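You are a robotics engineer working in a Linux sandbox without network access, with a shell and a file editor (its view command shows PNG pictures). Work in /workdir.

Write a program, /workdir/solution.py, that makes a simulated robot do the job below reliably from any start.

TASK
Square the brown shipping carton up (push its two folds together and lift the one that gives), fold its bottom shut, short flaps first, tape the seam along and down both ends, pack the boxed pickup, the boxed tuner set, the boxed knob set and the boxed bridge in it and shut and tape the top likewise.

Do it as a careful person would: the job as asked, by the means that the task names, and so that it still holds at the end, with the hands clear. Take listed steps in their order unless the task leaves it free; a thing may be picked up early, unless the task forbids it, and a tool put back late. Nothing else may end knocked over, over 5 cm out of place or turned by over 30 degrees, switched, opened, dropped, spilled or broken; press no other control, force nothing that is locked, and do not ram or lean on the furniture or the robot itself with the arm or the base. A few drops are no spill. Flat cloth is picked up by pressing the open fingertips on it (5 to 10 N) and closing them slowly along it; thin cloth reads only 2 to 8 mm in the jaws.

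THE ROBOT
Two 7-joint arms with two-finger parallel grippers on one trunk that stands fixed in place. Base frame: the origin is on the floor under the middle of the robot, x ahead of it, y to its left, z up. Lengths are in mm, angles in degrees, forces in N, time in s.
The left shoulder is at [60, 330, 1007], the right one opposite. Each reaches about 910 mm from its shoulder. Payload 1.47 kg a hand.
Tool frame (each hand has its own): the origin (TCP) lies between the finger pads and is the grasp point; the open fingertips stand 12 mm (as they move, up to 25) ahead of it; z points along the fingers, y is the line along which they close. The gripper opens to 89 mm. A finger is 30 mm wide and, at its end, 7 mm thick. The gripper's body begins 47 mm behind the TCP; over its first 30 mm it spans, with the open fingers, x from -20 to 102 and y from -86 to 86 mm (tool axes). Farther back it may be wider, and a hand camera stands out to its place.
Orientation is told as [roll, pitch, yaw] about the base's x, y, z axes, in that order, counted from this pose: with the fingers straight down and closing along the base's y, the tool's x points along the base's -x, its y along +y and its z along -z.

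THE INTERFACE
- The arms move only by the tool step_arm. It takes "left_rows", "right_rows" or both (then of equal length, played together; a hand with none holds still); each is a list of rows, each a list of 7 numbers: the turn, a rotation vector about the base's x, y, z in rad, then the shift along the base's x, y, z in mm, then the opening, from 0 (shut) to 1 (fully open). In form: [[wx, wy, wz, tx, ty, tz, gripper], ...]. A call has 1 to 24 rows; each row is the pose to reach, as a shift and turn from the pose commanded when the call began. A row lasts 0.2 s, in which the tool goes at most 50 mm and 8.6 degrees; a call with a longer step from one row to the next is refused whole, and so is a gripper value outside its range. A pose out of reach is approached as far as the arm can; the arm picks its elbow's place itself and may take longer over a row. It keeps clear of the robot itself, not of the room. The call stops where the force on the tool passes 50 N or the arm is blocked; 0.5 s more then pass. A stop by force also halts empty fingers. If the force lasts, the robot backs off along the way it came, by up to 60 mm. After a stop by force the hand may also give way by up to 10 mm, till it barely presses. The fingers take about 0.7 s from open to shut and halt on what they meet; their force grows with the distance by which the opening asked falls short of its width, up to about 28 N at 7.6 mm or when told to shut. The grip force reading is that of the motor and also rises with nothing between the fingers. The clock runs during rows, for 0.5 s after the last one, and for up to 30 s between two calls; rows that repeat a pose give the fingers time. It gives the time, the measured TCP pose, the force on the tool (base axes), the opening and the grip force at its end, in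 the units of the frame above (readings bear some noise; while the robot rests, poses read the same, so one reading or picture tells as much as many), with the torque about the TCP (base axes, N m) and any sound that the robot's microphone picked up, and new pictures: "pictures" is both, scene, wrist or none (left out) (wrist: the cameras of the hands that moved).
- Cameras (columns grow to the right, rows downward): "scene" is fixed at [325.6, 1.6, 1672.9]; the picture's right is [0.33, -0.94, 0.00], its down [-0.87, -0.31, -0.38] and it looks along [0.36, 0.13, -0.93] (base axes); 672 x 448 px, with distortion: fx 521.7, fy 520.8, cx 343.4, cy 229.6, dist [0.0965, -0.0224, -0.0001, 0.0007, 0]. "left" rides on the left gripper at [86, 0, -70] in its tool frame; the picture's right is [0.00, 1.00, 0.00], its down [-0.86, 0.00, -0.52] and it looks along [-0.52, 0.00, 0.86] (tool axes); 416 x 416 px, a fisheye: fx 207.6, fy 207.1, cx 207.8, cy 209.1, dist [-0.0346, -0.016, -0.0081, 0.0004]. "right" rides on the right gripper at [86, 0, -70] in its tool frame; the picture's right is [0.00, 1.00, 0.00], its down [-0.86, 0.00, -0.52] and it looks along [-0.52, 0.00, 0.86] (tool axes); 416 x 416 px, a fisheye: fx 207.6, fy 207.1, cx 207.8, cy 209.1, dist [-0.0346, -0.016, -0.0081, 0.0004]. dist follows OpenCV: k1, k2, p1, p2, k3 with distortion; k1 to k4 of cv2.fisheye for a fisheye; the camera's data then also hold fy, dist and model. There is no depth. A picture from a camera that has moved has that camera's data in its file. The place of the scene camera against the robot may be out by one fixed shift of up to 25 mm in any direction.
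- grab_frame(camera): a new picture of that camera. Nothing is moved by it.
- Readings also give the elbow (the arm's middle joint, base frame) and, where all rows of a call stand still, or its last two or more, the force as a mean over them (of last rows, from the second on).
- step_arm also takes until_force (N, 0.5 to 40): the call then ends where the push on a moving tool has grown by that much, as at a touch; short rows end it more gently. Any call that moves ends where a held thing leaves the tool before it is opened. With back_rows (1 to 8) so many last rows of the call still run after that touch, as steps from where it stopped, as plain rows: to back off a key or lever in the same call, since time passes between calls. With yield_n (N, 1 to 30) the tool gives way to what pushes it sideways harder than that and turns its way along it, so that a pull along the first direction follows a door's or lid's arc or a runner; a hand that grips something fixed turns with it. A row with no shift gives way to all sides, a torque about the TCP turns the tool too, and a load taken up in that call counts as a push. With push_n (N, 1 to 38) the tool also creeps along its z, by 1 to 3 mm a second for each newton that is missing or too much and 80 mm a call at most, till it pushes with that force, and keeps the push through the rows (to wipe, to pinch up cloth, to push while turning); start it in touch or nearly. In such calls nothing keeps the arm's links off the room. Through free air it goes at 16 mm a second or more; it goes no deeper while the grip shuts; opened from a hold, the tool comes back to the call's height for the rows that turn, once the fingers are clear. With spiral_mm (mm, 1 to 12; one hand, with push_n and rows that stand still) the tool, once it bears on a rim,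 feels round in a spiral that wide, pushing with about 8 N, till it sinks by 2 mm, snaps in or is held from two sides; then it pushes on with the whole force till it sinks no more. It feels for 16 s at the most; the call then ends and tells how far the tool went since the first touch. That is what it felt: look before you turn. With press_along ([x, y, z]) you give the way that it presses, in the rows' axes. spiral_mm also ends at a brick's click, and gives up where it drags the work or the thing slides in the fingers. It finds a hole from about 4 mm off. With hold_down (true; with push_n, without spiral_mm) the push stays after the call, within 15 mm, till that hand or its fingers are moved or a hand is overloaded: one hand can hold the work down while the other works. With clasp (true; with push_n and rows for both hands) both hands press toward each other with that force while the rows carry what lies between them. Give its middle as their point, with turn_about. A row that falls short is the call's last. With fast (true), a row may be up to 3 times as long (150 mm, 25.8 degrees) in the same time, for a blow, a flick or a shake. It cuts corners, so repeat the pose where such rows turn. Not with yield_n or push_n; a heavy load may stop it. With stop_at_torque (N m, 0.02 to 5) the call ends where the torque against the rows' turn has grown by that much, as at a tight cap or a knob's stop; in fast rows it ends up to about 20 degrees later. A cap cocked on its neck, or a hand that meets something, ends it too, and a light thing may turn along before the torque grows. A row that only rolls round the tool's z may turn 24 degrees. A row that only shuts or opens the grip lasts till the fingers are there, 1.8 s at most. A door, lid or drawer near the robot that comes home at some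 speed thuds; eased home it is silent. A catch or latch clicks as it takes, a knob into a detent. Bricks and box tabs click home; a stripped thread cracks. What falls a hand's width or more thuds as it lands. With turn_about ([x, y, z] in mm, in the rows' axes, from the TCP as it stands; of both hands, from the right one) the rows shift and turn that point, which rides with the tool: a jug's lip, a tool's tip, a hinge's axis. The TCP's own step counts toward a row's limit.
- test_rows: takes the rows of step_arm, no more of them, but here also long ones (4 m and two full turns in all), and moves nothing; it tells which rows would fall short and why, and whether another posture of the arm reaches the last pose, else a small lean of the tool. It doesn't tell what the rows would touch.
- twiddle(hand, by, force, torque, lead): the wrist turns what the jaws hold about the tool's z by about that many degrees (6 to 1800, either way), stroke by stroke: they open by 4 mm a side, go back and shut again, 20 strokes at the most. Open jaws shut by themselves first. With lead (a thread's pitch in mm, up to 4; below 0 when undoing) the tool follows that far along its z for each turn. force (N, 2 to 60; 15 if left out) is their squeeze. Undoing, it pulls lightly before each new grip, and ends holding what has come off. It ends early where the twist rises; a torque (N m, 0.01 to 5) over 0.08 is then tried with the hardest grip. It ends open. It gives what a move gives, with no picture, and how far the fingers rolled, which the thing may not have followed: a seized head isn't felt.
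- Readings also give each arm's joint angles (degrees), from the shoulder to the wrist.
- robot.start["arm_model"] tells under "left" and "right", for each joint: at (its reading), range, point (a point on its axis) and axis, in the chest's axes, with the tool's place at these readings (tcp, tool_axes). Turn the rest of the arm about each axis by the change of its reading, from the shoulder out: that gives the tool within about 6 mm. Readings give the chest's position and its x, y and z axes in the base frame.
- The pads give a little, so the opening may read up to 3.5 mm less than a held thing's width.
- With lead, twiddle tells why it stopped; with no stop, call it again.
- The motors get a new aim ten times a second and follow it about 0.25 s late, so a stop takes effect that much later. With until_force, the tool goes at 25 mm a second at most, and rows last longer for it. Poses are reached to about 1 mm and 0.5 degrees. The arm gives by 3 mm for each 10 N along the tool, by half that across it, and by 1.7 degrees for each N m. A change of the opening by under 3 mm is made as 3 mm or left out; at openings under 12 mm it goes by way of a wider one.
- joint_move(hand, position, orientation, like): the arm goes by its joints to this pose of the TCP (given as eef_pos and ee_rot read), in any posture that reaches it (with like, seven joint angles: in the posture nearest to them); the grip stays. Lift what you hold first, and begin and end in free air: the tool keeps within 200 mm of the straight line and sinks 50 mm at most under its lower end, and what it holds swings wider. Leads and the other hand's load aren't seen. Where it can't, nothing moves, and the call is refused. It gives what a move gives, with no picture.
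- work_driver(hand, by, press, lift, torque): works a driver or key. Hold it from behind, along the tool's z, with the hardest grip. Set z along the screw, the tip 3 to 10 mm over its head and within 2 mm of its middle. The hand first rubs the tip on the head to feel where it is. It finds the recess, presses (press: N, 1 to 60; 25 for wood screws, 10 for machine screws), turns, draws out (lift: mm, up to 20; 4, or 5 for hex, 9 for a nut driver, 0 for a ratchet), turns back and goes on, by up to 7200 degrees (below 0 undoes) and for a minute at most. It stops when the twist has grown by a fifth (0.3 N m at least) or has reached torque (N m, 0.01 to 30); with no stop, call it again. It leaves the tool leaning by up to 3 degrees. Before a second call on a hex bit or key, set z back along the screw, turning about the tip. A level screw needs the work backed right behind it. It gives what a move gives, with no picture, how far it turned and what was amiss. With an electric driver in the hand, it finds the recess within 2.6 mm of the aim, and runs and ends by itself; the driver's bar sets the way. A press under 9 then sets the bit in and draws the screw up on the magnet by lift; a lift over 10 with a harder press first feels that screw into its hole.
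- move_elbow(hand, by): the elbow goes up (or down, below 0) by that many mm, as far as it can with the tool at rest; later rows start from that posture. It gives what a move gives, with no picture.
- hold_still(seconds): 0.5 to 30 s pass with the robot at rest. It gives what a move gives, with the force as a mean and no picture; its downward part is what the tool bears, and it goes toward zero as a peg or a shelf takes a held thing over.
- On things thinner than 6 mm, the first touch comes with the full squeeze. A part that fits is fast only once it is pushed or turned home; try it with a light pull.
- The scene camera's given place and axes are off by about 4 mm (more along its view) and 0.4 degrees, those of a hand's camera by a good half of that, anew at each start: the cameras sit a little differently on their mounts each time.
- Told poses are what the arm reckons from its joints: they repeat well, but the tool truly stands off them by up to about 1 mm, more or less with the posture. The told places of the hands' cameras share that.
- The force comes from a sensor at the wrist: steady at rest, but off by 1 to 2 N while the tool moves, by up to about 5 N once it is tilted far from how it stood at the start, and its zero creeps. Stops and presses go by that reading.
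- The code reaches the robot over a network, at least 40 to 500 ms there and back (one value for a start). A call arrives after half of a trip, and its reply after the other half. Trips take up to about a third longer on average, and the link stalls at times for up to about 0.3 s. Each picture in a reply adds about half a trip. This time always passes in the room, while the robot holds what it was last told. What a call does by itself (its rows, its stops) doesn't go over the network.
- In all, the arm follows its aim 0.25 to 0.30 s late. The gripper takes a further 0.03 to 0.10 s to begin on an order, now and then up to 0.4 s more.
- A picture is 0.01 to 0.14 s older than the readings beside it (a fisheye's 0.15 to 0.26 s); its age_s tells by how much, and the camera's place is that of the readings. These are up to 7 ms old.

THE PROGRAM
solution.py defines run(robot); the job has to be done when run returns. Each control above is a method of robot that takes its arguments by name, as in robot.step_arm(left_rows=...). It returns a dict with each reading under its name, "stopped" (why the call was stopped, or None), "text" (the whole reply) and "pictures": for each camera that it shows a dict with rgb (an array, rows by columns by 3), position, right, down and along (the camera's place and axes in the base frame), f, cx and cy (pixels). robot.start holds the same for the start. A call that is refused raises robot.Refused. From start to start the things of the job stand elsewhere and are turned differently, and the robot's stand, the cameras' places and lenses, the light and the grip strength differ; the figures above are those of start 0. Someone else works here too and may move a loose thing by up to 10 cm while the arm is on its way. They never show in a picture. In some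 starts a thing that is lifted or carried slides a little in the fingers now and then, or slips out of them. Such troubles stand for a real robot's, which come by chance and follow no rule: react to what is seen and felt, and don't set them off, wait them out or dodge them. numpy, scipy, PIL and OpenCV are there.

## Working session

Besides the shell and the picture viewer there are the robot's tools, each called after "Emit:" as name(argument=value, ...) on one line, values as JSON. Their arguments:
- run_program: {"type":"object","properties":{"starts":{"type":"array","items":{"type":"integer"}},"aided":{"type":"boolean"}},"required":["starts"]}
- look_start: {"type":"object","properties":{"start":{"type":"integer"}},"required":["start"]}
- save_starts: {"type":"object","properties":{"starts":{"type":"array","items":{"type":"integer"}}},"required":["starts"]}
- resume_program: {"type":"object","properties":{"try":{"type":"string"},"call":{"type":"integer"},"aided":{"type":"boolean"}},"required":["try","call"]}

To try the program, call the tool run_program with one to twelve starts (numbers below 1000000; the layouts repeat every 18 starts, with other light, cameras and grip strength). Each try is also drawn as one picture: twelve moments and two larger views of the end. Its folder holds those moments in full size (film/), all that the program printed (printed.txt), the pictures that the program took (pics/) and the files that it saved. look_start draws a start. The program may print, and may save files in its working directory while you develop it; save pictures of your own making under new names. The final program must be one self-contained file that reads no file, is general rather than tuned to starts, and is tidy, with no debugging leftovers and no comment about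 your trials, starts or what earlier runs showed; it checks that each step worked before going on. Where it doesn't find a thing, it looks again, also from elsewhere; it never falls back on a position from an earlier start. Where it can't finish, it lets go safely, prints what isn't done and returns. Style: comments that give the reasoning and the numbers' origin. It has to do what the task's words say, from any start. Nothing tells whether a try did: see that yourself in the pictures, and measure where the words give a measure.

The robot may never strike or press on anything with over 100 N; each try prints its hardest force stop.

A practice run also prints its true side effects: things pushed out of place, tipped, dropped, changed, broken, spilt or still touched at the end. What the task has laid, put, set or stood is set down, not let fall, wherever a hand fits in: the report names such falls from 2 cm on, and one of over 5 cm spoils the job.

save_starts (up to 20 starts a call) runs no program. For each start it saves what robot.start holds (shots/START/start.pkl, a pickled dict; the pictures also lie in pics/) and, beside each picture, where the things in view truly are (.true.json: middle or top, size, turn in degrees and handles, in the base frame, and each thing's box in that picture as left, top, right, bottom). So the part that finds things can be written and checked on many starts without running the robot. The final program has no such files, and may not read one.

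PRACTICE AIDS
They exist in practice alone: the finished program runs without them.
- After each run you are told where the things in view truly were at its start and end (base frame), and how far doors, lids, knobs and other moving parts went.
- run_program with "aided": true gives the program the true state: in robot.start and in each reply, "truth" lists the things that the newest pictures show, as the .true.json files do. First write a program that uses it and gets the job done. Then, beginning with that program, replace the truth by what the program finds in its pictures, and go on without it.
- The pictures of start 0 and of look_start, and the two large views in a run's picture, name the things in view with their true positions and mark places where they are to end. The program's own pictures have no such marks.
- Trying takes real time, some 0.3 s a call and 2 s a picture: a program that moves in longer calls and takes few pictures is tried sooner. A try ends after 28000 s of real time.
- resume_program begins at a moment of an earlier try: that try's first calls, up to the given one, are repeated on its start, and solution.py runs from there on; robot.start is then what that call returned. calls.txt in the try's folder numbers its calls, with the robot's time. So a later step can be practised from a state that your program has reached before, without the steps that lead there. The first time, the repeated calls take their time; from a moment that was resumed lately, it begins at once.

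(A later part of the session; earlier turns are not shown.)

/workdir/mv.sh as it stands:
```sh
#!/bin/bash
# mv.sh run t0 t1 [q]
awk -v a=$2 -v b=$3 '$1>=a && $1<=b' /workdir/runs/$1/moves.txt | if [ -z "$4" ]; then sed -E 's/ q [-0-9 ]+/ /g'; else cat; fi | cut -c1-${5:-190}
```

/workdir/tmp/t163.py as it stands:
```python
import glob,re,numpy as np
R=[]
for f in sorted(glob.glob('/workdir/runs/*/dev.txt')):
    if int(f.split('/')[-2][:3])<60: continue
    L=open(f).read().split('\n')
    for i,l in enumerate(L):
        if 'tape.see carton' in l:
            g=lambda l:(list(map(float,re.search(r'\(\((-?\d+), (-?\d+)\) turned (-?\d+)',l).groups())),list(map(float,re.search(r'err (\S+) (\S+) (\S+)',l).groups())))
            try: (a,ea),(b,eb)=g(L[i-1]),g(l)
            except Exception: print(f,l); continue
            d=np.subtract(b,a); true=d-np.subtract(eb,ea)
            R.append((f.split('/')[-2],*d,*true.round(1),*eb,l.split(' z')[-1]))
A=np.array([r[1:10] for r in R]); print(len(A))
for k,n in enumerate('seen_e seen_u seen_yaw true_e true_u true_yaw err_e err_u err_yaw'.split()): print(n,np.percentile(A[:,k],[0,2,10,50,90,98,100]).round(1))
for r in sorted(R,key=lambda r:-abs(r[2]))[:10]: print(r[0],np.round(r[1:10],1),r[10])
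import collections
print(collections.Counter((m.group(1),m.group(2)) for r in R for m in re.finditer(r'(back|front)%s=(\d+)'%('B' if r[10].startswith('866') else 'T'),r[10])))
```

Emit:
run_program(starts=[286,287,288,289,290,291,292,293,329,347], aided=true)

```text
start 286: the program ran to its end; ended at 943 s after 538 calls; force stops 0; side effects: none; picture: runs/095_start286/film.png
truly, at the start (base frame, mm): brown shipping carton middle [634.0, -102.0, 742.0], turned -94.0 degrees; boxed pickup middle [678.0, 92.0, 758.0], turned -100.0 degrees; brown shipping carton inside top [590.0, -99.0, 818.0], turned -94.0 degrees; boxed tuner set middle [801.0, -31.0, 757.0], turned -91.0 degrees; boxed knob set middle [812.0, -165.0, 755.0], turned -103.0 degrees; boxed bridge middle [777.0, -304.0, 754.0], turned -92.0 degrees; brown shipping carton back bottom flap middle [535.0, -246.0, 751.0], turned to 0.0 degrees (shut 90.0, open 0.0); brown shipping carton back wall middle [624.0, -252.0, 751.0], turned to 178.0 degrees (shut 90.0, open 0.0); brown shipping carton front bottom flap middle [546.0, -96.0, 742.0], turned to 0.0 degrees (shut 90.0, open 0.0); brown shipping carton left bottom flap middle [552.0, -67.0, 748.0], turned to 0.0 degrees (shut 90.0, open 0.0); brown shipping carton left wall middle [636.0, -72.0, 748.0], turned to 2.0 degrees (shut 90.0, open 0.0); brown shipping carton back top flap middle [713.0, -258.0, 751.0], turned to 0.0 degrees (shut 90.0, open 0.0); red tape gun middle [662.0, -428.0, 769.0], turned -1.0 degrees; brown shipping carton front top flap middle [723.0, -109.0, 742.0], turned to 0.0 degrees (shut 90.0, open 0.0); brown shipping carton left top flap middle [721.0, -78.0, 748.0], turned to 0.0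 degrees (shut 90.0, open 0.0); wound copper coil middle [705.0, 300.0, 746.0], turned -90.0 degrees
truly, at the end (base frame, mm): brown shipping carton middle [559.0, 22.0, 792.0], turned -7.0 degrees; brown shipping carton right top flap middle [620.0, -63.0, 839.0], turned to 90.0 degrees (shut 90.0, open 0.0); brown shipping carton back top flap middle [550.0, -93.0, 843.0], turned to 90.2 degrees (shut 90.0, open 0.0); brown shipping carton right wall middle [658.0, -67.0, 792.0], turned to 88.2 degrees (shut 90.0, open 0.0); brown shipping carton left top flap middle [484.0, -45.0, 839.0], turned to 90.0 degrees (shut 90.0, open 0.0); brown shipping carton left wall middle [446.0, -41.0, 792.0], turned to 88.2 degrees (shut 90.0, open 0.0); brown shipping carton front top flap middle [555.0, -16.0, 843.0], turned to 90.3 degrees (shut 90.0, open 0.0); brown shipping carton back wall middle [545.0, -131.0, 792.0], turned to 91.8 degrees (shut 90.0, open 0.0); carton leaflet middle [957.0, -85.0, 873.0], turned -89.0 degrees; red tape gun middle [661.0, -428.0, 769.0], turned 2.0 degrees
truly, parts that move: brown shipping carton back bottom flap turns from 90 (shut) to 0 (open) degrees: 0 at the start, -0.2 to 90.3 on the way, 90 at the end; brown shipping carton back wall turns from 90 (shut) to 0 (open) degrees: 178 at the start, 45 to 178 on the way, 91.8 at the end; brown shipping carton front bottom flap turns from 90 (shut) to 0 (open) degrees: 0 at the start, -0.8 to 90.3 on the way, 90 at the end; brown shipping carton left bottom flap turns from 90 (shut) to 0 (open) degrees: 0 at the start, 0 to 123.2 on the way, 89.7 at the end; brown shipping carton left wall turns from 90 (shut) to 0 (open) degrees: 2 at the start, 2 to 135 on the way, 88.2 at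 the end; brown shipping carton back top flap turns from 90 (shut) to 0 (open) degrees: 0 at the start, -1.4 to 90.3 on the way, 90.2 at the end; brown shipping carton front top flap turns from 90 (shut) to 0 (open) degrees: 0 at the start, -1 to 90.3 on the way, 90.3 at the end; brown shipping carton left top flap turns from 90 (shut) to 0 (open) degrees: 0 at the start, 0 to 107 on the way, 90 at the end
[271] Trying to tape the bottom: the gun left the right hand.
[301] Trying to tape the bottom: the fingers came down on the gun.
[376] Trying to tape the bottom: the gun is no longer where it was.

start 287: the program ran to its end; ended at 678 s after 393 calls; force stops 0; side effects: none; picture: runs/095_start287/film.png
truly, at the start (base frame, mm): boxed pickup middle [654.0, 246.0, 758.0], turned -99.0 degrees; brown shipping carton inside top [552.0, 77.0, 818.0], turned -107.0 degrees; boxed tuner set middle [807.0, 145.0, 757.0], turned -100.0 degrees; boxed knob set middle [790.0, 12.0, 755.0], turned 32.0 degrees; boxed bridge middle [810.0, -154.0, 754.0], turned 130.0 degrees; brown shipping carton back bottom flap middle [465.0, -53.0, 751.0], turned to 0.0 degrees (shut 90.0, open 0.0); brown shipping carton back wall middle [550.0, -79.0, 751.0], turned to 178.0 degrees (shut 90.0, open 0.0); red tape gun middle [607.0, -288.0, 769.0], turned -1.0 degrees; brown shipping carton back top flap middle [635.0, -105.0, 751.0], turned to 0.0 degrees (shut 90.0, open 0.0); brown shipping carton left bottom flap middle [523.0, 118.0, 748.0], turned to 0.0 degrees (shut 90.0, open 0.0); brown shipping carton front bottom flap middle [510.0, 91.0, 742.0], turned to 0.0 degrees (shut 90.0, open 0.0); brown shipping carton left wall middle [604.0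, 93.0, 748.0], turned to 2.0 degrees (shut 90.0, open 0.0); brown shipping carton front top flap middle [680.0, 38.0, 742.0], turned to 0.0 degrees (shut 90.0, open 0.0); brown shipping carton left top flap middle [685.0, 68.0, 748.0], turned to 0.0 degrees (shut 90.0, open 0.0)
truly, at the end (base frame, mm): brown shipping carton middle [556.0, 105.0, 792.0], turned -6.0 degrees; brown shipping carton right top flap middle [619.0, 20.0, 839.0], turned to 90.0 degrees (shut 90.0, open 0.0); brown shipping carton back top flap middle [550.0, -10.0, 843.0], turned to 90.2 degrees (shut 90.0, open 0.0); brown shipping carton right wall middle [657.0, 17.0, 792.0], turned to 87.6 degrees (shut 90.0, open 0.0); brown shipping carton left top flap middle [483.0, 37.0, 839.0], turned to 90.0 degrees (shut 90.0, open 0.0); brown shipping carton left wall middle [445.0, 40.0, 792.0], turned to 87.6 degrees (shut 90.0, open 0.0); brown shipping carton front top flap middle [552.0, 67.0, 843.0], turned to 90.3 degrees (shut 90.0, open 0.0); brown shipping carton back wall middle [546.0, -48.0, 792.0], turned to 92.4 degrees (shut 90.0, open 0.0); red tape gun middle [604.0, -290.0, 769.0], turned 0.0 degrees; carton leaflet middle [1049.0, 59.0, 873.0], turned -90.0 degrees
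truly, parts that move: brown shipping carton back bottom flap turns from 90 (shut) to 0 (open) degrees: 0 at the start, -0.1 to 90.3 on the way, 90 at the end; brown shipping carton back wall turns from 90 (shut) to 0 (open) degrees: 178 at the start, 45 to 178 on the way, 92.4 at the end; brown shipping carton back top flap turns from 90 (shut) to 0 (open) degrees: 0 at the start, -1 to 90.2 on the way, 90.2 at the end; brown shipping carton left bottom flap turns from 90 (shut) to 0 (open) degrees: 0 at the start, 0 to 124.4 on the way, 89.7 at the end; brown shipping carton front bottom flap turns from 90 (shut) to 0 (open) degrees: 0 at the start, 0 to 90.2 on the way, 90 at the end; brown shipping carton left wall turns from 90 (shut) to 0 (open) degrees: 2 at the start, 2 to 135 on the way, 87.6 at the end; brown shipping carton front top flap turns from 90 (shut) to 0 (open) degrees: 0 at the start, -0.6 to 90.3 on the way, 90.3 at the end; brown shipping carton left top flap turns from 90 (shut) to 0 (open) degrees: 0 at the start, 0 to 108.4 on the way, 90 at the end

start 288: the program ran to its end; ended at 735 s after 426 calls; force stops 0; side effects: none; picture: runs/095_start288/film.png
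truly, at the start (base frame, mm): boxed pickup middle [758.0, 323.0, 758.0], turned 79.0 degrees; brown shipping carton inside top [570.0, 120.0, 818.0], turned -90.0 degrees; boxed tuner set middle [822.0, 186.0, 757.0], turned -99.0 degrees; boxed knob set middle [638.0, 279.0, 755.0], turned 81.0 degrees; boxed bridge middle [824.0, -74.0, 754.0], turned 12.0 degrees; brown shipping carton back bottom flap middle [526.0, -30.0, 751.0], turned to 0.0 degrees (shut 90.0, open 0.0); brown shipping carton back wall middle [615.0, -30.0, 751.0], turned to 178.0 degrees (shut 90.0, open 0.0); brown shipping carton front bottom flap middle [526.0, 120.0, 742.0], turned to 0.0 degrees (shut 90.0, open 0.0); brown shipping carton left bottom flap middle [530.0, 150.0, 748.0], turned to 0.0 degrees (shut 90.0, open 0.0); red tape gun middle [613.0, -232.0, 769.0], turned 0.0 degrees; brown shipping carton back top flap middle [704.0, -30.0, 751.0], turned to 0.0 degrees (shut 90.0, open 0.0); brown shipping carton left wall middle [615.0, 150.0, 748.0], turned to 2.0 degrees (shut 90.0, open 0.0); brown shipping carton front top flap middle [704.0, 120.0, 742.0], turned to 0.0 degrees (shut 90.0, open 0.0); brown shipping carton left top flap middle [700.0, 150.0, 748.0], turned to 0.0 degrees (shut 90.0, open 0.0)
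truly, at the end (base frame, mm): brown shipping carton middle [564.0, 135.0, 792.0], turned -7.0 degrees; brown shipping carton right top flap middle [624.0, 50.0, 839.0], turned to 90.0 degrees (shut 90.0, open 0.0); brown shipping carton back top flap middle [552.0, 20.0, 843.0], turned to 90.3 degrees (shut 90.0, open 0.0); brown shipping carton left top flap middle [488.0, 68.0, 839.0], turned to 90.0 degrees (shut 90.0, open 0.0); brown shipping carton right wall middle [662.0, 45.0, 792.0], turned to 89.0 degrees (shut 90.0, open 0.0); brown shipping carton left wall middle [450.0, 72.0, 792.0], turned to 88.9 degrees (shut 90.0, open 0.0); brown shipping carton front top flap middle [559.0, 97.0, 843.0], turned to 90.3 degrees (shut 90.0, open 0.0); brown shipping carton back wall middle [548.0, -18.0, 792.0], turned to 91.1 degrees (shut 90.0, open 0.0); red tape gun middle [613.0, -231.0, 769.0], turned 1.0 degrees; carton leaflet middle [1004.0, 30.0, 873.0], turned -90.0 degrees
truly, parts that move: brown shipping carton back bottom flap turns from 90 (shut) to 0 (open) degrees: 0 at the start, -0.1 to 90.2 on the way, 90 at the end; brown shipping carton back wall turns from 90 (shut) to 0 (open) degrees: 178 at the start, 45 to 178 on the way, 91.1 at the end; brown shipping carton front bottom flap turns from 90 (shut) to 0 (open) degrees: 0 at the start, 0 to 90.3 on the way, 90 at the end; brown shipping carton left bottom flap turns from 90 (shut) to 0 (open) degrees: 0 at the start, 0 to 122.8 on the way, 89.7 at the end; brown shipping carton back top flap turns from 90 (shut) to 0 (open) degrees: 0 at the start, -1.5 to 90.3 on the way, 90.3 at the end; brown shipping carton left wall turns from 90 (shut) to 0 (open) degrees: 2 at the start, 2 to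 135 on the way, 88.9 at the end; brown shipping carton front top flap turns from 90 (shut) to 0 (open) degrees: 0 at the start, -0.9 to 90.3 on the way, 90.3 at the end; brown shipping carton left top flap turns from 90 (shut) to 0 (open) degrees: 0 at the start, 0 to 109.2 on the way, 90 at the end
[175] Trying to tape the bottom: the gun has slid in the jaws.

start 289: the program ran to its end; ended at 784 s after 395 calls; force stops 0; side effects: none; picture: runs/095_start289/film.png
truly, at the start (base frame, mm): boxed pickup middle [736.0, 195.0, 758.0], turned -135.0 degrees; brown shipping carton inside top [492.0, 23.0, 818.0], turned -114.0 degrees; boxed tuner set middle [604.0, 268.0, 757.0], turned -77.0 degrees; boxed knob set middle [732.0, 52.0, 755.0], turned 118.0 degrees; boxed bridge middle [710.0, -127.0, 754.0], turned -95.0 degrees; brown shipping carton back wall middle [471.0, -132.0, 751.0], turned to 178.0 degrees (shut 90.0, open 0.0); brown shipping carton back top flap middle [552.0, -168.0, 751.0], turned to 0.0 degrees (shut 90.0, open 0.0); brown shipping carton back bottom flap middle [390.0, -95.0, 751.0], turned to 0.0 degrees (shut 90.0, open 0.0); red tape gun middle [578.0, -278.0, 769.0], turned 1.0 degrees; brown shipping carton front top flap middle [614.0, -32.0, 742.0], turned to 0.0 degrees (shut 90.0, open 0.0); brown shipping carton left wall middle [545.0, 32.0, 748.0], turned to 2.0 degrees (shut 90.0, open 0.0); brown shipping carton front bottom flap middle [452.0, 42.0, 742.0], turned to 0.0 degrees (shut 90.0, open 0.0); brown shipping carton left top flap middle [622.0, -3.0, 748.0], turned to 0.0 degrees (shut 90.0, open 0.0); brown shipping carton left bottom flap middle [468.0, 67.0, 748.0], turned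 to 0.0 degrees (shut 90.0, open 0.0); wound copper coil middle [605.0, 450.0, 746.0], turned -90.0 degrees
truly, at the end (base frame, mm): brown shipping carton middle [509.0, 114.0, 792.0], turned -7.0 degrees; brown shipping carton right top flap middle [570.0, 27.0, 839.0], turned to 90.0 degrees (shut 90.0, open 0.0); brown shipping carton back top flap middle [500.0, -1.0, 843.0], turned to 90.1 degrees (shut 90.0, open 0.0); brown shipping carton right wall middle [608.0, 24.0, 792.0], turned to 87.7 degrees (shut 90.0, open 0.0); brown shipping carton left top flap middle [434.0, 47.0, 839.0], turned to 90.0 degrees (shut 90.0, open 0.0); brown shipping carton left wall middle [396.0, 50.0, 792.0], turned to 87.7 degrees (shut 90.0, open 0.0); brown shipping carton front top flap middle [504.0, 76.0, 843.0], turned to 90.3 degrees (shut 90.0, open 0.0); brown shipping carton back wall middle [495.0, -39.0, 792.0], turned to 92.3 degrees (shut 90.0, open 0.0); red tape gun middle [574.0, -278.0, 769.0], turned 2.0 degrees; carton leaflet middle [940.0, -26.0, 873.0], turned -86.0 degrees
truly, parts that move: brown shipping carton back wall turns from 90 (shut) to 0 (open) degrees: 178 at the start, 45 to 178 on the way, 92.3 at the end; brown shipping carton back top flap turns from 90 (shut) to 0 (open) degrees: 0 at the start, -1 to 90.2 on the way, 90.1 at the end; brown shipping carton back bottom flap turns from 90 (shut) to 0 (open) degrees: 0 at the start, -0.6 to 90.3 on the way, 90 at the end; brown shipping carton front top flap turns from 90 (shut) to 0 (open) degrees: 0 at the start, 0 to 90.3 on the way, 90.3 at the end; brown shipping carton left wall turns from 90 (shut) to 0 (open) degrees: 2 at the start, 2 to 135 on the way, 87.7 at the end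; brown shipping carton front bottom flap turns from 90 (shut) to 0 (open) degrees: 0 at the start, -1.5 to 90.3 on the way, 90 at the end; brown shipping carton left top flap turns from 90 (shut) to 0 (open) degrees: 0 at the start, 0 to 109.2 on the way, 90 at the end; brown shipping carton left bottom flap turns from 90 (shut) to 0 (open) degrees: 0 at the start, 0 to 124.3 on the way, 89.7 at the end
[384] Trying to pack the tuner set: the tuner set left the left hand.
[424] Trying to pack the tuner set: the tuner set left the left hand.

start 290: the program ran to its end; ended at 755 s after 397 calls; force stops 0; side effects: none; picture: runs/095_start290/film.png
truly, at the start (base frame, mm): brown shipping carton middle [476.0, -118.0, 742.0], turned -82.0 degrees; boxed pickup middle [536.0, 107.0, 758.0], turned -160.0 degrees; brown shipping carton inside top [432.0, -124.0, 818.0], turned -82.0 degrees; boxed tuner set middle [686.0, 133.0, 757.0], turned -130.0 degrees; boxed knob set middle [726.0, -194.0, 755.0], turned 38.0 degrees; boxed bridge middle [756.0, -336.0, 754.0], turned -128.0 degrees; brown shipping carton back bottom flap middle [409.0, -279.0, 751.0], turned to 0.0 degrees (shut 90.0, open 0.0); brown shipping carton back wall middle [497.0, -266.0, 751.0], turned to 178.0 degrees (shut 90.0, open 0.0); red tape gun middle [528.0, -424.0, 769.0], turned -8.0 degrees; brown shipping carton back top flap middle [585.0, -254.0, 751.0], turned to 0.0 degrees (shut 90.0, open 0.0); brown shipping carton front bottom flap middle [388.0, -130.0, 742.0], turned to 0.0 degrees (shut 90.0, open 0.0); brown shipping carton left bottom flap middle [388.0, -100.0, 748.0], turned to 0.0 degrees (shut 90.0, open 0.0); brown shipping carton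 left wall middle [472.0, -88.0, 748.0], turned to 2.0 degrees (shut 90.0, open 0.0); brown shipping carton front top flap middle [564.0, -106.0, 742.0], turned to 0.0 degrees (shut 90.0, open 0.0); brown shipping carton left top flap middle [556.0, -76.0, 748.0], turned to 0.0 degrees (shut 90.0, open 0.0)
truly, at the end (base frame, mm): brown shipping carton middle [530.0, -5.0, 792.0], turned -1.0 degrees; brown shipping carton right top flap middle [601.0, -84.0, 839.0], turned to 89.7 degrees (shut 90.0, open 0.0); brown shipping carton front top flap middle [530.0, -43.0, 843.0], turned to 90.0 degrees (shut 90.0, open 0.0); brown shipping carton left top flap middle [463.0, -80.0, 839.0], turned to 89.7 degrees (shut 90.0, open 0.0); brown shipping carton right wall middle [639.0, -83.0, 792.0], turned to 87.9 degrees (shut 90.0, open 0.0); brown shipping carton left wall middle [425.0, -81.0, 792.0], turned to 87.9 degrees (shut 90.0, open 0.0); brown shipping carton back top flap middle [534.0, -121.0, 843.0], turned to 89.9 degrees (shut 90.0, open 0.0); brown shipping carton back wall middle [534.0, -159.0, 792.0], turned to 92.1 degrees (shut 90.0, open 0.0); carton leaflet middle [951.0, -148.0, 873.0], turned -94.0 degrees; steel pole piece middle [811.0, 252.0, 756.0], turned -90.0 degrees; flat ceramic magnet middle [655.0, 300.0, 743.0], turned -90.0 degrees; wound copper coil middle [605.0, 300.0, 746.0], turned -90.0 degrees; steel pole piece middle [843.0, 252.0, 756.0], turned -90.0 degrees; steel pole piece middle [811.0, 284.0, 756.0], turned -90.0 degrees; steel pole piece middle [843.0, 284.0, 756.0], turned -90.0 degrees; steel pole piece middle [811.0, 316.0, 756.0], turned -90.0 degrees
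truly, parts that move: brown shipping carton back bottom flap turns from 90 (shut) to 0 (open) degrees: 0 at the start, -1.4 to 90.3 on the way, 90 at the end; brown shipping carton back wall turns from 90 (shut) to 0 (open) degrees: 178 at the start, 45 to 178 on the way, 92.1 at the end; brown shipping carton back top flap turns from 90 (shut) to 0 (open) degrees: 0 at the start, -1.4 to 90 on the way, 89.9 at the end; brown shipping carton front bottom flap turns from 90 (shut) to 0 (open) degrees: 0 at the start, -1.5 to 90.3 on the way, 90 at the end; brown shipping carton left bottom flap turns from 90 (shut) to 0 (open) degrees: 0 at the start, 0 to 123.5 on the way, 89.7 at the end; brown shipping carton left wall turns from 90 (shut) to 0 (open) degrees: 2 at the start, 2 to 135 on the way, 87.9 at the end; brown shipping carton front top flap turns from 90 (shut) to 0 (open) degrees: 0 at the start, -1.5 to 90 on the way, 90 at the end; brown shipping carton left top flap turns from 90 (shut) to 0 (open) degrees: 0 at the start, 0 to 108.8 on the way, 89.7 at the end
[179] Trying to tape the bottom: the gun is no longer where it was.
[222] Trying to tape the bottom: the gun has slid in the jaws.

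start 291: the program ran to its end; ended at 658 s after 332 calls; force stops 0; side effects: none; picture: runs/095_start291/film.png
truly, at the start (base frame, mm): boxed pickup middle [625.0, 246.0, 758.0], turned -153.0 degrees; brown shipping carton inside top [365.0, 166.0, 818.0], turned -102.0 degrees; boxed tuner set middle [688.0, 113.0, 757.0], turned 88.0 degrees; boxed knob set middle [555.0, -67.0, 755.0], turned 111.0 degrees; boxed bridge middle [694.0, -188.0, 754.0], turned -118.0 degrees; brown shipping carton back top flap middle [466.0, -8.0, 751.0], turned to 0.0 degrees (shut 90.0, open 0.0); brown shipping carton left wall middle [415.0, 187.0, 748.0], turned to 2.0 degrees (shut 90.0, open 0.0); brown shipping carton back wall middle [379.0, 11.0, 751.0], turned to 178.0 degrees (shut 90.0, open 0.0); brown shipping carton left top flap middle [498.0, 169.0, 748.0], turned to 0.0 degrees (shut 90.0, open 0.0); brown shipping carton left bottom flap middle [332.0, 204.0, 748.0], turned to 0.0 degrees (shut 90.0, open 0.0); wound copper coil middle [505.0, 450.0, 746.0], turned -90.0 degrees; red tape gun middle [396.0, -257.0, 769.0], turned -4.0 degrees; brown shipping carton front top flap middle [496.0, 139.0, 742.0], turned to 0.0 degrees (shut 90.0, open 0.0); brown shipping carton front bottom flap middle [322.0, 175.0, 742.0], turned to 0.0 degrees (shut 90.0, open 0.0); flat ceramic magnet middle [555.0, 450.0, 743.0], turned -90.0 degrees; brown shipping carton back bottom flap middle [292.0, 29.0, 751.0], turned to 0.0 degrees (shut 90.0, open 0.0)
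truly, at the end (base frame, mm): brown shipping carton middle [431.0, 196.0, 792.0], turned -2.0 degrees; brown shipping carton right top flap middle [499.0, 115.0, 839.0], turned to 89.9 degrees (shut 90.0, open 0.0); brown shipping carton back top flap middle [431.0, 80.0, 843.0], turned to 90.1 degrees (shut 90.0, open 0.0); brown shipping carton left top flap middle [362.0, 123.0, 839.0], turned to 89.9 degrees (shut 90.0, open 0.0); brown shipping carton right wall middle [537.0, 114.0, 792.0], turned to 88.0 degrees (shut 90.0, open 0.0); brown shipping carton left wall middle [323.0, 123.0, 792.0], turned to 88.0 degrees (shut 90.0, open 0.0); brown shipping carton front top flap middle [429.0, 157.0, 843.0], turned to 90.2 degrees (shut 90.0, open 0.0); brown shipping carton back wall middle [430.0, 42.0, 792.0], turned to 92.0 degrees (shut 90.0, open 0.0); carton leaflet middle [853.0, 94.0, 873.0], turned -90.0 degrees; red tape gun middle [399.0, -256.0, 769.0], turned -5.0 degrees; steel pole piece middle [711.0, 402.0, 756.0], turned -90.0 degrees; steel pole piece middle [743.0, 402.0, 756.0], turned -90.0 degrees
truly, parts that move: brown shipping carton back top flap turns from 90 (shut) to 0 (open) degrees: 0 at the start, -1.3 to 90.2 on the way, 90.1 at the end; brown shipping carton left wall turns from 90 (shut) to 0 (open) degrees: 2 at the start, 2 to 135 on the way, 88 at the end; brown shipping carton back wall turns from 90 (shut) to 0 (open) degrees: 178 at the start, 45 to 178 on the way, 92 at the end; brown shipping carton left top flap turns from 90 (shut) to 0 (open) degrees: 0 at the start, 0 to 108.5 on the way, 89.9 at the end; brown shipping carton left bottom flap turns from 90 (shut) to 0 (open) degrees: 0 at the start, 0 to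 123 on the way, 89.7 at the end; brown shipping carton front top flap turns from 90 (shut) to 0 (open) degrees: 0 at the start, -1.5 to 90.2 on the way, 90.2 at the end; brown shipping carton front bottom flap turns from 90 (shut) to 0 (open) degrees: 0 at the start, 0 to 90.3 on the way, 90 at the end; brown shipping carton back bottom flap turns from 90 (shut) to 0 (open) degrees: 0 at the start, -0.2 to 90.2 on the way, 90 at the end

start 292: the program ran to its end; ended at 709 s after 394 calls; force stops 0; side effects: none; picture: runs/095_start292/film.png
truly, at the start (base frame, mm): boxed pickup middle [758.0, 165.0, 758.0], turned -164.0 degrees; brown shipping carton inside top [613.0, 30.0, 818.0], turned 98.0 degrees; boxed tuner set middle [781.0, -78.0, 757.0], turned -122.0 degrees; boxed knob set middle [564.0, -168.0, 755.0], turned 90.0 degrees; boxed bridge middle [670.0, -233.0, 754.0], turned -12.0 degrees; brown shipping carton back top flap middle [460.0, 159.0, 751.0], turned to 0.0 degrees (shut 90.0, open 0.0); brown shipping carton back wall middle [548.0, 172.0, 751.0], turned to 178.0 degrees (shut 90.0, open 0.0); brown shipping carton front top flap middle [481.0, 11.0, 742.0], turned to 0.0 degrees (shut 90.0, open 0.0); brown shipping carton left top flap middle [489.0, -19.0, 748.0], turned to 0.0 degrees (shut 90.0, open 0.0); brown shipping carton back bottom flap middle [636.0, 184.0, 751.0], turned to 0.0 degrees (shut 90.0, open 0.0); brown shipping carton left wall middle [573.0, -6.0, 748.0], turned to 2.0 degrees (shut 90.0, open 0.0); brown shipping carton front bottom flap middle [657.0, 36.0, 742.0], turned to 0.0 degrees (shut 90.0, open 0.0); brown shipping carton left bottom flap middle [657.0, 6.0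, 748.0], turned to 0.0 degrees (shut 90.0, open 0.0); red tape gun middle [585.0, -388.0, 769.0], turned -4.0 degrees; wound copper coil middle [655.0, 350.0, 746.0], turned -90.0 degrees; flat ceramic magnet middle [705.0, 350.0, 743.0], turned -90.0 degrees
truly, at the end (base frame, mm): brown shipping carton middle [493.0, -38.0, 792.0], turned 173.0 degrees; brown shipping carton left top flap middle [568.0, 29.0, 839.0], turned to 90.0 degrees (shut 90.0, open 0.0); brown shipping carton front top flap middle [498.0, 0.0, 843.0], turned to 90.3 degrees (shut 90.0, open 0.0); brown shipping carton left wall middle [606.0, 26.0, 792.0], turned to 87.8 degrees (shut 90.0, open 0.0); brown shipping carton right top flap middle [432.0, 48.0, 839.0], turned to 90.0 degrees (shut 90.0, open 0.0); brown shipping carton right wall middle [394.0, 52.0, 792.0], turned to 87.8 degrees (shut 90.0, open 0.0); brown shipping carton back top flap middle [502.0, 77.0, 843.0], turned to 90.3 degrees (shut 90.0, open 0.0); brown shipping carton back wall middle [506.0, 115.0, 792.0], turned to 92.2 degrees (shut 90.0, open 0.0); carton leaflet middle [965.0, -81.0, 873.0], turned -84.0 degrees; red tape gun middle [585.0, -386.0, 769.0], turned -3.0 degrees
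truly, parts that move: brown shipping carton back top flap turns from 90 (shut) to 0 (open) degrees: 0 at the start, -0.6 to 90.3 on the way, 90.3 at the end; brown shipping carton back wall turns from 90 (shut) to 0 (open) degrees: 178 at the start, 45 to 178 on the way, 92.2 at the end; brown shipping carton front top flap turns from 90 (shut) to 0 (open) degrees: 0 at the start, -1.5 to 90.3 on the way, 90.3 at the end; brown shipping carton left top flap turns from 90 (shut) to 0 (open) degrees: 0 at the start, 0 to 110.4 on the way, 90 at the end; brown shipping carton back bottom flap turns from 90 (shut) to 0 (open) degrees: 0 at the start, -0.4 to 90.3 on the way, 90 at the end; brown shipping carton left wall turns from 90 (shut) to 0 (open) degrees: 2 at the start, 2 to 135 on the way, 87.8 at the end; brown shipping carton front bottom flap turns from 90 (shut) to 0 (open) degrees: 0 at the start, -0.3 to 90.2 on the way, 90 at the end; brown shipping carton left bottom flap turns from 90 (shut) to 0 (open) degrees: 0 at the start, 0 to 122.2 on the way, 89.7 at the end
[580] Trying to tape the top: the gun has slid in the jaws.

start 293: the program ran to its end; ended at 929 s after 445 calls; force stops 0; side effects: none; picture: runs/095_start293/film.png
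truly, at the start (base frame, mm): boxed pickup middle [675.0, 104.0, 758.0], turned 0.0 degrees; brown shipping carton inside top [528.0, -73.0, 818.0], turned -86.0 degrees; boxed tuner set middle [840.0, -34.0, 757.0], turned -145.0 degrees; boxed knob set middle [818.0, -161.0, 755.0], turned -90.0 degrees; boxed bridge middle [804.0, -281.0, 754.0], turned -61.0 degrees; brown shipping carton back bottom flap middle [495.0, -225.0, 751.0], turned to 0.0 degrees (shut 90.0, open 0.0); brown shipping carton back wall middle [584.0, -219.0, 751.0], turned to 178.0 degrees (shut 90.0, open 0.0); brown shipping carton left bottom flap middle [486.0, -45.0, 748.0], turned to 0.0 degrees (shut 90.0, open 0.0); brown shipping carton front bottom flap middle [484.0, -76.0, 742.0], turned to 0.0 degrees (shut 90.0, open 0.0); brown shipping carton left wall middle [570.0, -39.0, 748.0], turned to 2.0 degrees (shut 90.0, open 0.0); brown shipping carton back top flap middle [672.0, -212.0, 751.0], turned to 0.0 degrees (shut 90.0, open 0.0); red tape gun middle [659.0, -426.0, 769.0], turned -3.0 degrees; brown shipping carton left top flap middle [655.0, -33.0, 748.0], turned to 0.0 degrees (shut 90.0, open 0.0); brown shipping carton front top flap middle [661.0, -63.0, 742.0], turned to 0.0 degrees (shut 90.0, open 0.0); wound copper coil middle [705.0, 300.0, 746.0], turned -90.0 degrees; flat ceramic magnet middle [755.0, 300.0, 743.0], turned -90.0 degrees
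truly, at the end (base frame, mm): brown shipping carton middle [552.0, 32.0, 792.0], turned -15.0 degrees; brown shipping carton right top flap middle [601.0, -62.0, 839.0], turned to 90.0 degrees (shut 90.0, open 0.0); brown shipping carton back top flap middle [527.0, -81.0, 843.0], turned to 90.3 degrees (shut 90.0, open 0.0); brown shipping carton right wall middle [638.0, -70.0, 792.0], turned to 88.0 degrees (shut 90.0, open 0.0); brown shipping carton left top flap middle [469.0, -25.0, 839.0], turned to 90.0 degrees (shut 90.0, open 0.0); brown shipping carton left wall middle [431.0, -16.0, 792.0], turned to 88.0 degrees (shut 90.0, open 0.0); brown shipping carton front top flap middle [542.0, -5.0, 843.0], turned to 90.3 degrees (shut 90.0, open 0.0); brown shipping carton back wall middle [518.0, -118.0, 792.0], turned to 92.0 degrees (shut 90.0, open 0.0); red tape gun middle [660.0, -425.0, 769.0], turned 0.0 degrees; carton leaflet middle [1042.0, -206.0, 873.0], turned -98.0 degrees
truly, parts that move: brown shipping carton back bottom flap turns from 90 (shut) to 0 (open) degrees: 0 at the start, -0.5 to 90.3 on the way, 90 at the end; brown shipping carton back wall turns from 90 (shut) to 0 (open) degrees: 178 at the start, 45 to 178 on the way, 92 at the end; brown shipping carton left bottom flap turns from 90 (shut) to 0 (open) degrees: 0 at the start, 0 to 122.3 on the way, 89.7 at the end; brown shipping carton front bottom flap turns from 90 (shut) to 0 (open) degrees: 0 at the start, -1.5 to 90.3 on the way, 90 at the end; brown shipping carton left wall turns from 90 (shut) to 0 (open) degrees: 2 at the start, 2 to 135 on the way, 88 at the end; brown shipping carton back top flap turns from 90 (shut) to 0 (open) degrees: 0 at the start,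 -0.6 to 90.3 on the way, 90.3 at the end; brown shipping carton left top flap turns from 90 (shut) to 0 (open) degrees: 0 at the start, 0 to 109.2 on the way, 90 at the end; brown shipping carton front top flap turns from 90 (shut) to 0 (open) degrees: 0 at the start, -0.1 to 90.3 on the way, 90.3 at the end
[516] Trying to pack the knob set: the knob set is no longer where it was.

start 329: the program ran to its end; ended at 746 s after 393 calls; force stops 0; side effects: none; picture: runs/095_start329/film.png
truly, at the start (base frame, mm): brown shipping carton middle [573.0, -69.0, 742.0], turned -86.0 degrees; boxed pickup middle [675.0, 104.0, 758.0], turned 0.0 degrees; brown shipping carton inside top [528.0, -73.0, 818.0], turned -86.0 degrees; boxed tuner set middle [840.0, -34.0, 757.0], turned -145.0 degrees; boxed knob set middle [818.0, -161.0, 755.0], turned -90.0 degrees; boxed bridge middle [804.0, -281.0, 754.0], turned -61.0 degrees; brown shipping carton back bottom flap middle [495.0, -225.0, 751.0], turned to 0.0 degrees (shut 90.0, open 0.0); brown shipping carton back wall middle [584.0, -219.0, 751.0], turned to 178.0 degrees (shut 90.0, open 0.0); brown shipping carton left bottom flap middle [486.0, -45.0, 748.0], turned to 0.0 degrees (shut 90.0, open 0.0); brown shipping carton left wall middle [570.0, -39.0, 748.0], turned to 2.0 degrees (shut 90.0, open 0.0); brown shipping carton front bottom flap middle [484.0, -76.0, 742.0], turned to 0.0 degrees (shut 90.0, open 0.0); red tape gun middle [659.0, -426.0, 769.0], turned -3.0 degrees; brown shipping carton back top flap middle [672.0, -212.0, 751.0], turned to 0.0 degrees (shut 90.0, open 0.0); brown shipping carton left top flap middle [655.0, -33.0, 748.0], turned to 0.0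 degrees (shut 90.0, open 0.0); brown shipping carton front top flap middle [661.0, -63.0, 742.0], turned to 0.0 degrees (shut 90.0, open 0.0); wound copper coil middle [705.0, 300.0, 746.0], turned -90.0 degrees
truly, at the end (base frame, mm): brown shipping carton middle [563.0, 22.0, 792.0], turned -7.0 degrees; brown shipping carton right top flap middle [623.0, -64.0, 839.0], turned to 89.7 degrees (shut 90.0, open 0.0); brown shipping carton back top flap middle [552.0, -93.0, 843.0], turned to 89.9 degrees (shut 90.0, open 0.0); brown shipping carton right wall middle [661.0, -68.0, 792.0], turned to 88.2 degrees (shut 90.0, open 0.0); brown shipping carton left top flap middle [487.0, -44.0, 839.0], turned to 89.7 degrees (shut 90.0, open 0.0); brown shipping carton left wall middle [449.0, -40.0, 792.0], turned to 88.2 degrees (shut 90.0, open 0.0); brown shipping carton front top flap middle [558.0, -16.0, 843.0], turned to 90.0 degrees (shut 90.0, open 0.0); brown shipping carton back wall middle [548.0, -131.0, 792.0], turned to 91.8 degrees (shut 90.0, open 0.0); red tape gun middle [660.0, -427.0, 769.0], turned -1.0 degrees; carton leaflet middle [1042.0, -206.0, 873.0], turned -98.0 degrees
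truly, parts that move: brown shipping carton back bottom flap turns from 90 (shut) to 0 (open) degrees: 0 at the start, -1 to 90.1 on the way, 90 at the end; brown shipping carton back wall turns from 90 (shut) to 0 (open) degrees: 178 at the start, 45 to 178 on the way, 91.8 at the end; brown shipping carton left bottom flap turns from 90 (shut) to 0 (open) degrees: 0 at the start, 0 to 123.1 on the way, 89.7 at the end; brown shipping carton left wall turns from 90 (shut) to 0 (open) degrees: 2 at the start, 2 to 135 on the way, 88.2 at the end; brown shipping carton front bottom flap turns from 90 (shut) to 0 (open) degrees: 0 at the start, -1.5 to 90.2 on the way, 90 at the end; brown shipping carton back top flap turns from 90 (shut) to 0 (open) degrees: 0 at the start, -1.5 to 90 on the way, 89.9 at the end; brown shipping carton left top flap turns from 90 (shut) to 0 (open) degrees: 0 at the start, 0 to 107.5 on the way, 89.7 at the end; brown shipping carton front top flap turns from 90 (shut) to 0 (open) degrees: 0 at the start, -1.4 to 90 on the way, 90 at the end

start 347: the program ran to its end; ended at 707 s after 414 calls; force stops 0; side effects: none; picture: runs/095_start347/film.png
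truly, at the start (base frame, mm): boxed pickup middle [675.0, 104.0, 758.0], turned 0.0 degrees; brown shipping carton inside top [528.0, -73.0, 818.0], turned -86.0 degrees; boxed tuner set middle [840.0, -34.0, 757.0], turned -145.0 degrees; boxed knob set middle [818.0, -161.0, 755.0], turned -90.0 degrees; boxed bridge middle [804.0, -281.0, 754.0], turned -61.0 degrees; brown shipping carton left bottom flap middle [486.0, -45.0, 748.0], turned to 0.0 degrees (shut 90.0, open 0.0); brown shipping carton back bottom flap middle [495.0, -225.0, 751.0], turned to 0.0 degrees (shut 90.0, open 0.0); brown shipping carton left wall middle [570.0, -39.0, 748.0], turned to 2.0 degrees (shut 90.0, open 0.0); brown shipping carton front bottom flap middle [484.0, -76.0, 742.0], turned to 0.0 degrees (shut 90.0, open 0.0); brown shipping carton back wall middle [584.0, -219.0, 751.0], turned to 178.0 degrees (shut 90.0, open 0.0); brown shipping carton left top flap middle [655.0, -33.0, 748.0], turned to 0.0 degrees (shut 90.0, open 0.0); wound copper coil middle [705.0, 300.0, 746.0], turned -90.0 degrees; brown shipping carton front top flap middle [661.0, -63.0, 742.0], turned to 0.0 degrees (shut 90.0, open 0.0); flat ceramic magnet middle [755.0, 300.0, 743.0], turned -90.0 degrees; brown shipping carton back top flap middle [672.0, -212.0, 751.0], turned to 0.0 degrees (shut 90.0, open 0.0)
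truly, at the end (base frame, mm): brown shipping carton middle [559.0, 27.0, 792.0], turned -8.0 degrees; brown shipping carton right top flap middle [619.0, -60.0, 839.0], turned to 90.0 degrees (shut 90.0, open 0.0); brown shipping carton back top flap middle [549.0, -88.0, 843.0], turned to 90.3 degrees (shut 90.0, open 0.0); brown shipping carton right wall middle [657.0, -64.0, 792.0], turned to 87.7 degrees (shut 90.0, open 0.0); brown shipping carton left top flap middle [484.0, -38.0, 839.0], turned to 90.0 degrees (shut 90.0, open 0.0); brown shipping carton left wall middle [446.0, -34.0, 792.0], turned to 87.7 degrees (shut 90.0, open 0.0); brown shipping carton front top flap middle [554.0, -11.0, 843.0], turned to 90.3 degrees (shut 90.0, open 0.0); brown shipping carton back wall middle [543.0, -126.0, 792.0], turned to 92.3 degrees (shut 90.0, open 0.0); red tape gun middle [659.0, -429.0, 769.0], turned -1.0 degrees; carton leaflet middle [1042.0, -206.0, 873.0], turned -98.0 degrees
truly, parts that move: brown shipping carton left bottom flap turns from 90 (shut) to 0 (open) degrees: 0 at the start, 0 to 123.4 on the way, 89.7 at the end; brown shipping carton back bottom flap turns from 90 (shut) to 0 (open) degrees: 0 at the start, -1.4 to 90.3 on the way, 90 at the end; brown shipping carton left wall turns from 90 (shut) to 0 (open) degrees: 2 at the start, 2 to 135 on the way, 87.7 at the end; brown shipping carton front bottom flap turns from 90 (shut) to 0 (open) degrees: 0 at the start, -2 to 90.3 on the way, 90 at the end; brown shipping carton back wall turns from 90 (shut) to 0 (open) degrees: 178 at the start, 45 to 178 on the way, 92.3 at the end; brown shipping carton left top flap turns from 90 (shut) to 0 (open) degrees: 0 at the start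, 0 to 107.7 on the way, 90 at the end; brown shipping carton front top flap turns from 90 (shut) to 0 (open) degrees: 0 at the start, -1.3 to 90.3 on the way, 90.3 at the end; brown shipping carton back top flap turns from 90 (shut) to 0 (open) degrees: 0 at the start, -1.5 to 90.3 on the way, 90.3 at the end
[478] Trying to pack the bridge: the bridge is no longer where it was.
```

```bash
cd /workdir; sed -i "s/\[:3\])<60/[:3])<int(__import__('sys').argv[1])/" tmp/t163.py; ./py tmp/t163.py 95 | cut -c1-150 | head -14; grep -n "seat\|!!!\|gun" runs/095_start286/dev.txt | cut -c1-170 | head -40; ./mv.sh 095_start286 245 305 | cut -c1-150
```

```text
27
seen_e [-6.  -5.5 -5.  -1.   5.   5.   5. ]
seen_u [-2. -1.  0.  1.  3.  4.  4.]
seen_yaw [-1.  -1.  -1.   0.   1.   1.5  2. ]
true_e [-0.5 -0.4 -0.3  0.3  0.9  1.2  1.2]
true_u [-1.6 -1.3 -0.9  0.   1.2  1.3  1.5]
true_yaw [-0.6 -0.5 -0.4 -0.1  0.4  0.6  0.7]
err_e [-6.9 -6.8 -6.4 -2.8  5.5  6.1  6.5]
err_u [-1.1 -1.1 -0.8  0.5  1.6  2.   2.2]
err_yaw [-0.9 -0.9 -0.8 -0.1  0.8  1.2  1.3]
095_start289 [-5.   4.   0.   0.7  1.   0.2 -6.7  1.2 -0.4] 866 tilt90 backB=90 frontB=90 frontT=2 leftB=90 leftW=87 rightB=90 t0.6
095_start293 [-1.   4.   0.   1.2  1.5 -0.2 -5.4  1.1 -0.9] 866 tilt90 backB=90 frontB=90 frontT=2 leftB=90 leftW=88 rightB=90 t0.6
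095_start286 [-5.   3.   0.   0.7  0.5  0.3 -6.9  0.6 -0.3] 866 tilt90 backB=87 frontB=87 leftB=90 leftW=87 rightB=90 t0.5
095_start287 [ 5.   3.  -1.   0.8 -0.8  0.   5.7  1.2 -0.2] 792 tilt90 backB=90 backT=89 frontB=90 frontT=89 leftB=90 leftT=90 leftW=88 rightB=90 righ
1:14 wake.survey.spot gun  (621, -449) turned 2 [0.74] err +1.5 -4.8 +2.8 t0.4
9:38 _ach.square.survey.spot gun  (619, -440) turned -3 [0.78, 0.6] err -0.5 +4.5 -2.5 t0.4
29:169 _ach.tape.fetch_gun.approach.spot gun  (621, -445) turned -0 [0.78, 0.78] err +1.5 -0.4 +0.6 t0.3
30:171 _ach.tape.fetch_gun.approach.spot gun  (621, -445) turned -0 [0.8, 0.8] err +1.5 -0.8 +0.8 t0.3
31:183   seat [-0.7 -0.   4. ] [0.77] true [-1.6  0.   2.2] -0.9 y-17.3 roller err [ 0.9 -0.  -0.4]
32:187   seat [-0.3  0.   4.2] [0.75] true [-0.6  0.   2.5] -0.7 y-16.6 roller err [ 0.2  0.  -1.3]
33:189   seat [-1.2 -0.5  3.8] [0.75] true [-1.4  0.   1.7] -1.0 y-17.1 roller err [ 0.1 -0.5 -0.1]
34:200   seat [-0.7 -1.3  3.8] [0.78] true [-0.5 -0.   2.3] -1.3 y-17.5 roller err [-0.2 -1.3  1.6]
35:236   seat [5.4 1.2 4.3] [0.73] true [ 4.7 -0.   4.2] 0.3 y-16.3 roller err [0.7 1.2 1.4]
36:244 _ach.tape.return_gun.spot gun  (621, -447) turned 2 [0.76, 0.76] err +1.1 +0.2 -0.0 t0.3
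43:270 _ach.tape.fetch_gun.approach.spot gun  (621, -447) turned 2 [0.78, 0.78] err +1.1 +0.2 -0.3 t0.3
44:271 _ach.tape.fetch_gun.approach.spot gun  (621, -447) turned 2 [0.8, 0.8] err +1.5 +0.2 -0.0 t0.3
45:!!! Trying to tape the bottom: the gun left the right hand.
46:292 _ach.survey.spot gun  (729, -409) turned -10 [0.7, 0.25] err +110.7 +34.1 -11.6 t0.4
55:!!! Trying to tape the bottom: the fingers came down on the gun.
56:319 _ach.survey.spot gun  (721, -421) turned -7 [0.77, 0.76] err +102.5 +23.3 -8.5 t0.4
65:358 _ach.tape.ready_gun.survey.spot gun  (479, -438) turned -0 [0.64, 0.24] err -140.6 +14.2 -2.4 t0.4
66:358 _ach.tape.ready_gun.survey.spot box pickup (677, 93) turned -99 [0.73, 0.73, 0.65] err -0.7 -0.8 +0.8 t0.8
67:358 _ach.tape.ready_gun.survey.spot box tuner set (800, -31) turned -87 [0.74, 0.73, 0.51] err -0.4 -0.7 +3.6 t0.7
68:358 _ach.tape.ready_gun.survey.spot box knob set (813, -165) turned -103 [0.76, 0.76, 0.7] err +0.1 +0.7 +0.2 t0.7
69:358 _ach.tape.ready_gun.survey.spot box bridge (778, -301) turned -91 [0.74, 0.74, 0.74] err -0.2 +1.2 -0.3 t0.9
72:376 _ach.tape.fetch_gun.approach.spot gun  (482, -444) turned 5 [0.77, 0.77] err +0.7 -0.2 +0.2 t0.3
73:!!! Trying to tape the bottom: the gun is no longer where it was.
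74:384 _ach.survey.spot gun  (483, -448) turned 7 [0.71, 0.71] err +0.7 -4.4 +1.8 t0.4
85:410 _ach.tape.fetch_gun.approach.spot gun  (483, -444) turned 5 [0.77, 0.77] err +1.0 -0.2 +0.2 t0.4
86:412 _ach.tape.fetch_gun.approach.spot gun  (482, -444) turned 5 [0.72, 0.72] err -0.1 -0.2 +0.2 t0.3
87:424   seat [ 1.5 -0.5  3.6] [0.78] true [0.8 0.  2.2] 2.0 y-18.1 roller err [ 0.8 -0.5 -0.9]
88:428   seat [ 1.7 -0.5  4.7] [0.77] true [ 0.8 -0.   2.7] 2.4 y-17.2 roller err [ 1.  -0.5 -1.6]
89:430   seat [ 1.4 -0.7  3.8] [0.75] true [0.8 0.  2.4] 2.4 y-17.1 roller err [ 0.7 -0.7 -1.5]
90:442   seat [ 1.3 -1.   2.6] [0.79] true [1.2 0.  1.4] 2.1 y-17.6 roller err [ 0.  -1.   1.2]
91:477   seat [1.9 0.5 3.1] [0.73] true [1.7 0.  1.9] 0.6 y-17.5 roller err [0.2 0.5 2.5]
92:485 _ach.tape.return_gun.spot gun  (621, -448) turned 2 [0.78, 0.33] err +0.5 +0.8 +0.4 t0.3
97:== put the gun back 496.9
149:860 _ach.tape.fetch_gun.approach.spot gun  (621, -448) turned 2 [0.78, 0.78] err +0.9 +0.8 +0.2 t0.3
150:862 _ach.tape.fetch_gun.approach.spot gun  (621, -448) turned 2 [0.79, 0.79] err +0.5 +0.8 +0.2 t0.3
151:874   seat [ 0.6 -0.3  3.3] [0.75] true [-0.1 -0.   2.7] -0.3 y-16.9 roller err [ 0.7 -0.3  1.2]
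152:878   seat [0.1 0.  4.2] [0.78] true [-0.1  0.   2.9] -0.2 y-16.5 roller err [0.3 0.  0.4]
153:879   seat [ 1.1 -0.2  3.6] [0.78] true [0.8 0.  2.8] -0.2 y-16.5 roller err [ 0.3 -0.2  1. ]
154:890   seat [ 0.8 -1.   3.6] [0.76] true [ 0.8 -0.   2.3] -0.5 y-17.7 roller err [ 0.  -1.   2.3]
155:923   seat [2.4 2.  2.4] [0.71] true [1.4 0.  2.2] -0.9 y-15.8 roller err [1.  2.  0.9]
246.0 rise:1869 |l 606 16 1032 F 0.0 -0.2 -0.3 w53/0 |r 615 -448 1033 F -0.1 -0.3 0.4 w49/0 
249.6 go:1875 |l 561 50 1081 F 0.1 0.1 -0.5 w89/0 |r 535 -148 1081 F -0.5 -0.2 -0.1 w89/0 
253.7 taped:2121 |r 667 -123 978 F -0.5 0.2 -0.3 w89/0 |l 354 -27 984 F -0.5 -0.9 -0.1 w89/0 
255.0 rise:1869 |l 353 -27 1032 F 0.1 -0.5 -0.3 w89/0 |r 667 -122 1032 F -0.4 0.0 0.0 w89/0 
257.2 go:1875 |l 556 56 1081 F 0.1 0.1 -0.4 w89/0 |r 540 -143 1081 F -0.3 -0.1 -0.2 w89/0 
261.1 hold_shut:1486 |l 493 -35 1007 F 0.7 -0.4 -0.3 w89/0 
263.3 hold_shut:1488 |l 493 -36 937 F -1.0 0.0 6.5 w89/0 
264.1 hold_shut:1489 |l 493 -37 937 F -4.2 1.4 12.5 w89/0 
268.6 fetch_gun:2078 |r 650 -447 919 F -0.7 0.3 -0.3 w49/0 
269.5 approach:1956 |r 650 -446 919 F -0.5 0.1 0.0 w49/0 
271.2 approach:1956 |r 621 -446 837 F -0.3 0.2 -0.2 w49/0 
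272.5 fetch_gun:2081 |r 621 -447 821 F -0.3 0.1 0.1 w49/0 
275.1 grasp:1547 |r 620 -447 771 F -0.6 -0.1 -0.2 w49/0 
276.9 grasp:1549 |r 620 -447 771 F -1.0 -0.3 2.6 w22/25 
283.0 take:1564 |r 608 -463 930 F 0.0 0.6 0.4 w0/20 stopped in row 24 (right hand): the held thing left the tool; the commanded
284.4 let_go:1858 |l 484 -20 947 F 0.4 -0.2 -0.5 w89/0 |r 610 -488 931 F 0.2 0.6 0.2 w0/20 
285.7 rise:1869 |l 483 -20 1031 F 0.4 -0.5 -0.5 w89/0 |r 605 -487 1032 F -0.1 0.5 0.0 w0/20 
289.9 go:1875 |l 486 171 1060 F -0.2 0.0 -0.4 w89/0 |r 485 -229 1060 F -0.3 -0.1 0.2 w89/0 
297.3 go:1875 |l 556 57 1081 F 0.6 -0.2 -0.5 w89/0 |r 537 -143 1081 F -0.3 0.2 0.0 w89/0 
301.1 taped:2121 |r 667 -125 979 F -0.1 0.2 0.0 w89/0 |l 355 -27 984 F -0.7 -0.2 -0.3 w89/0 
302.6 rise:1869 |l 354 -27 1032 F -0.3 -0.5 -0.4 w89/0 |r 667 -125 1032 F -0.4 0.0 0.2 w89/0 
305.0 park:2132 |l 509 191 1096 F 0.1 0.1 -0.2 w89/0 
```

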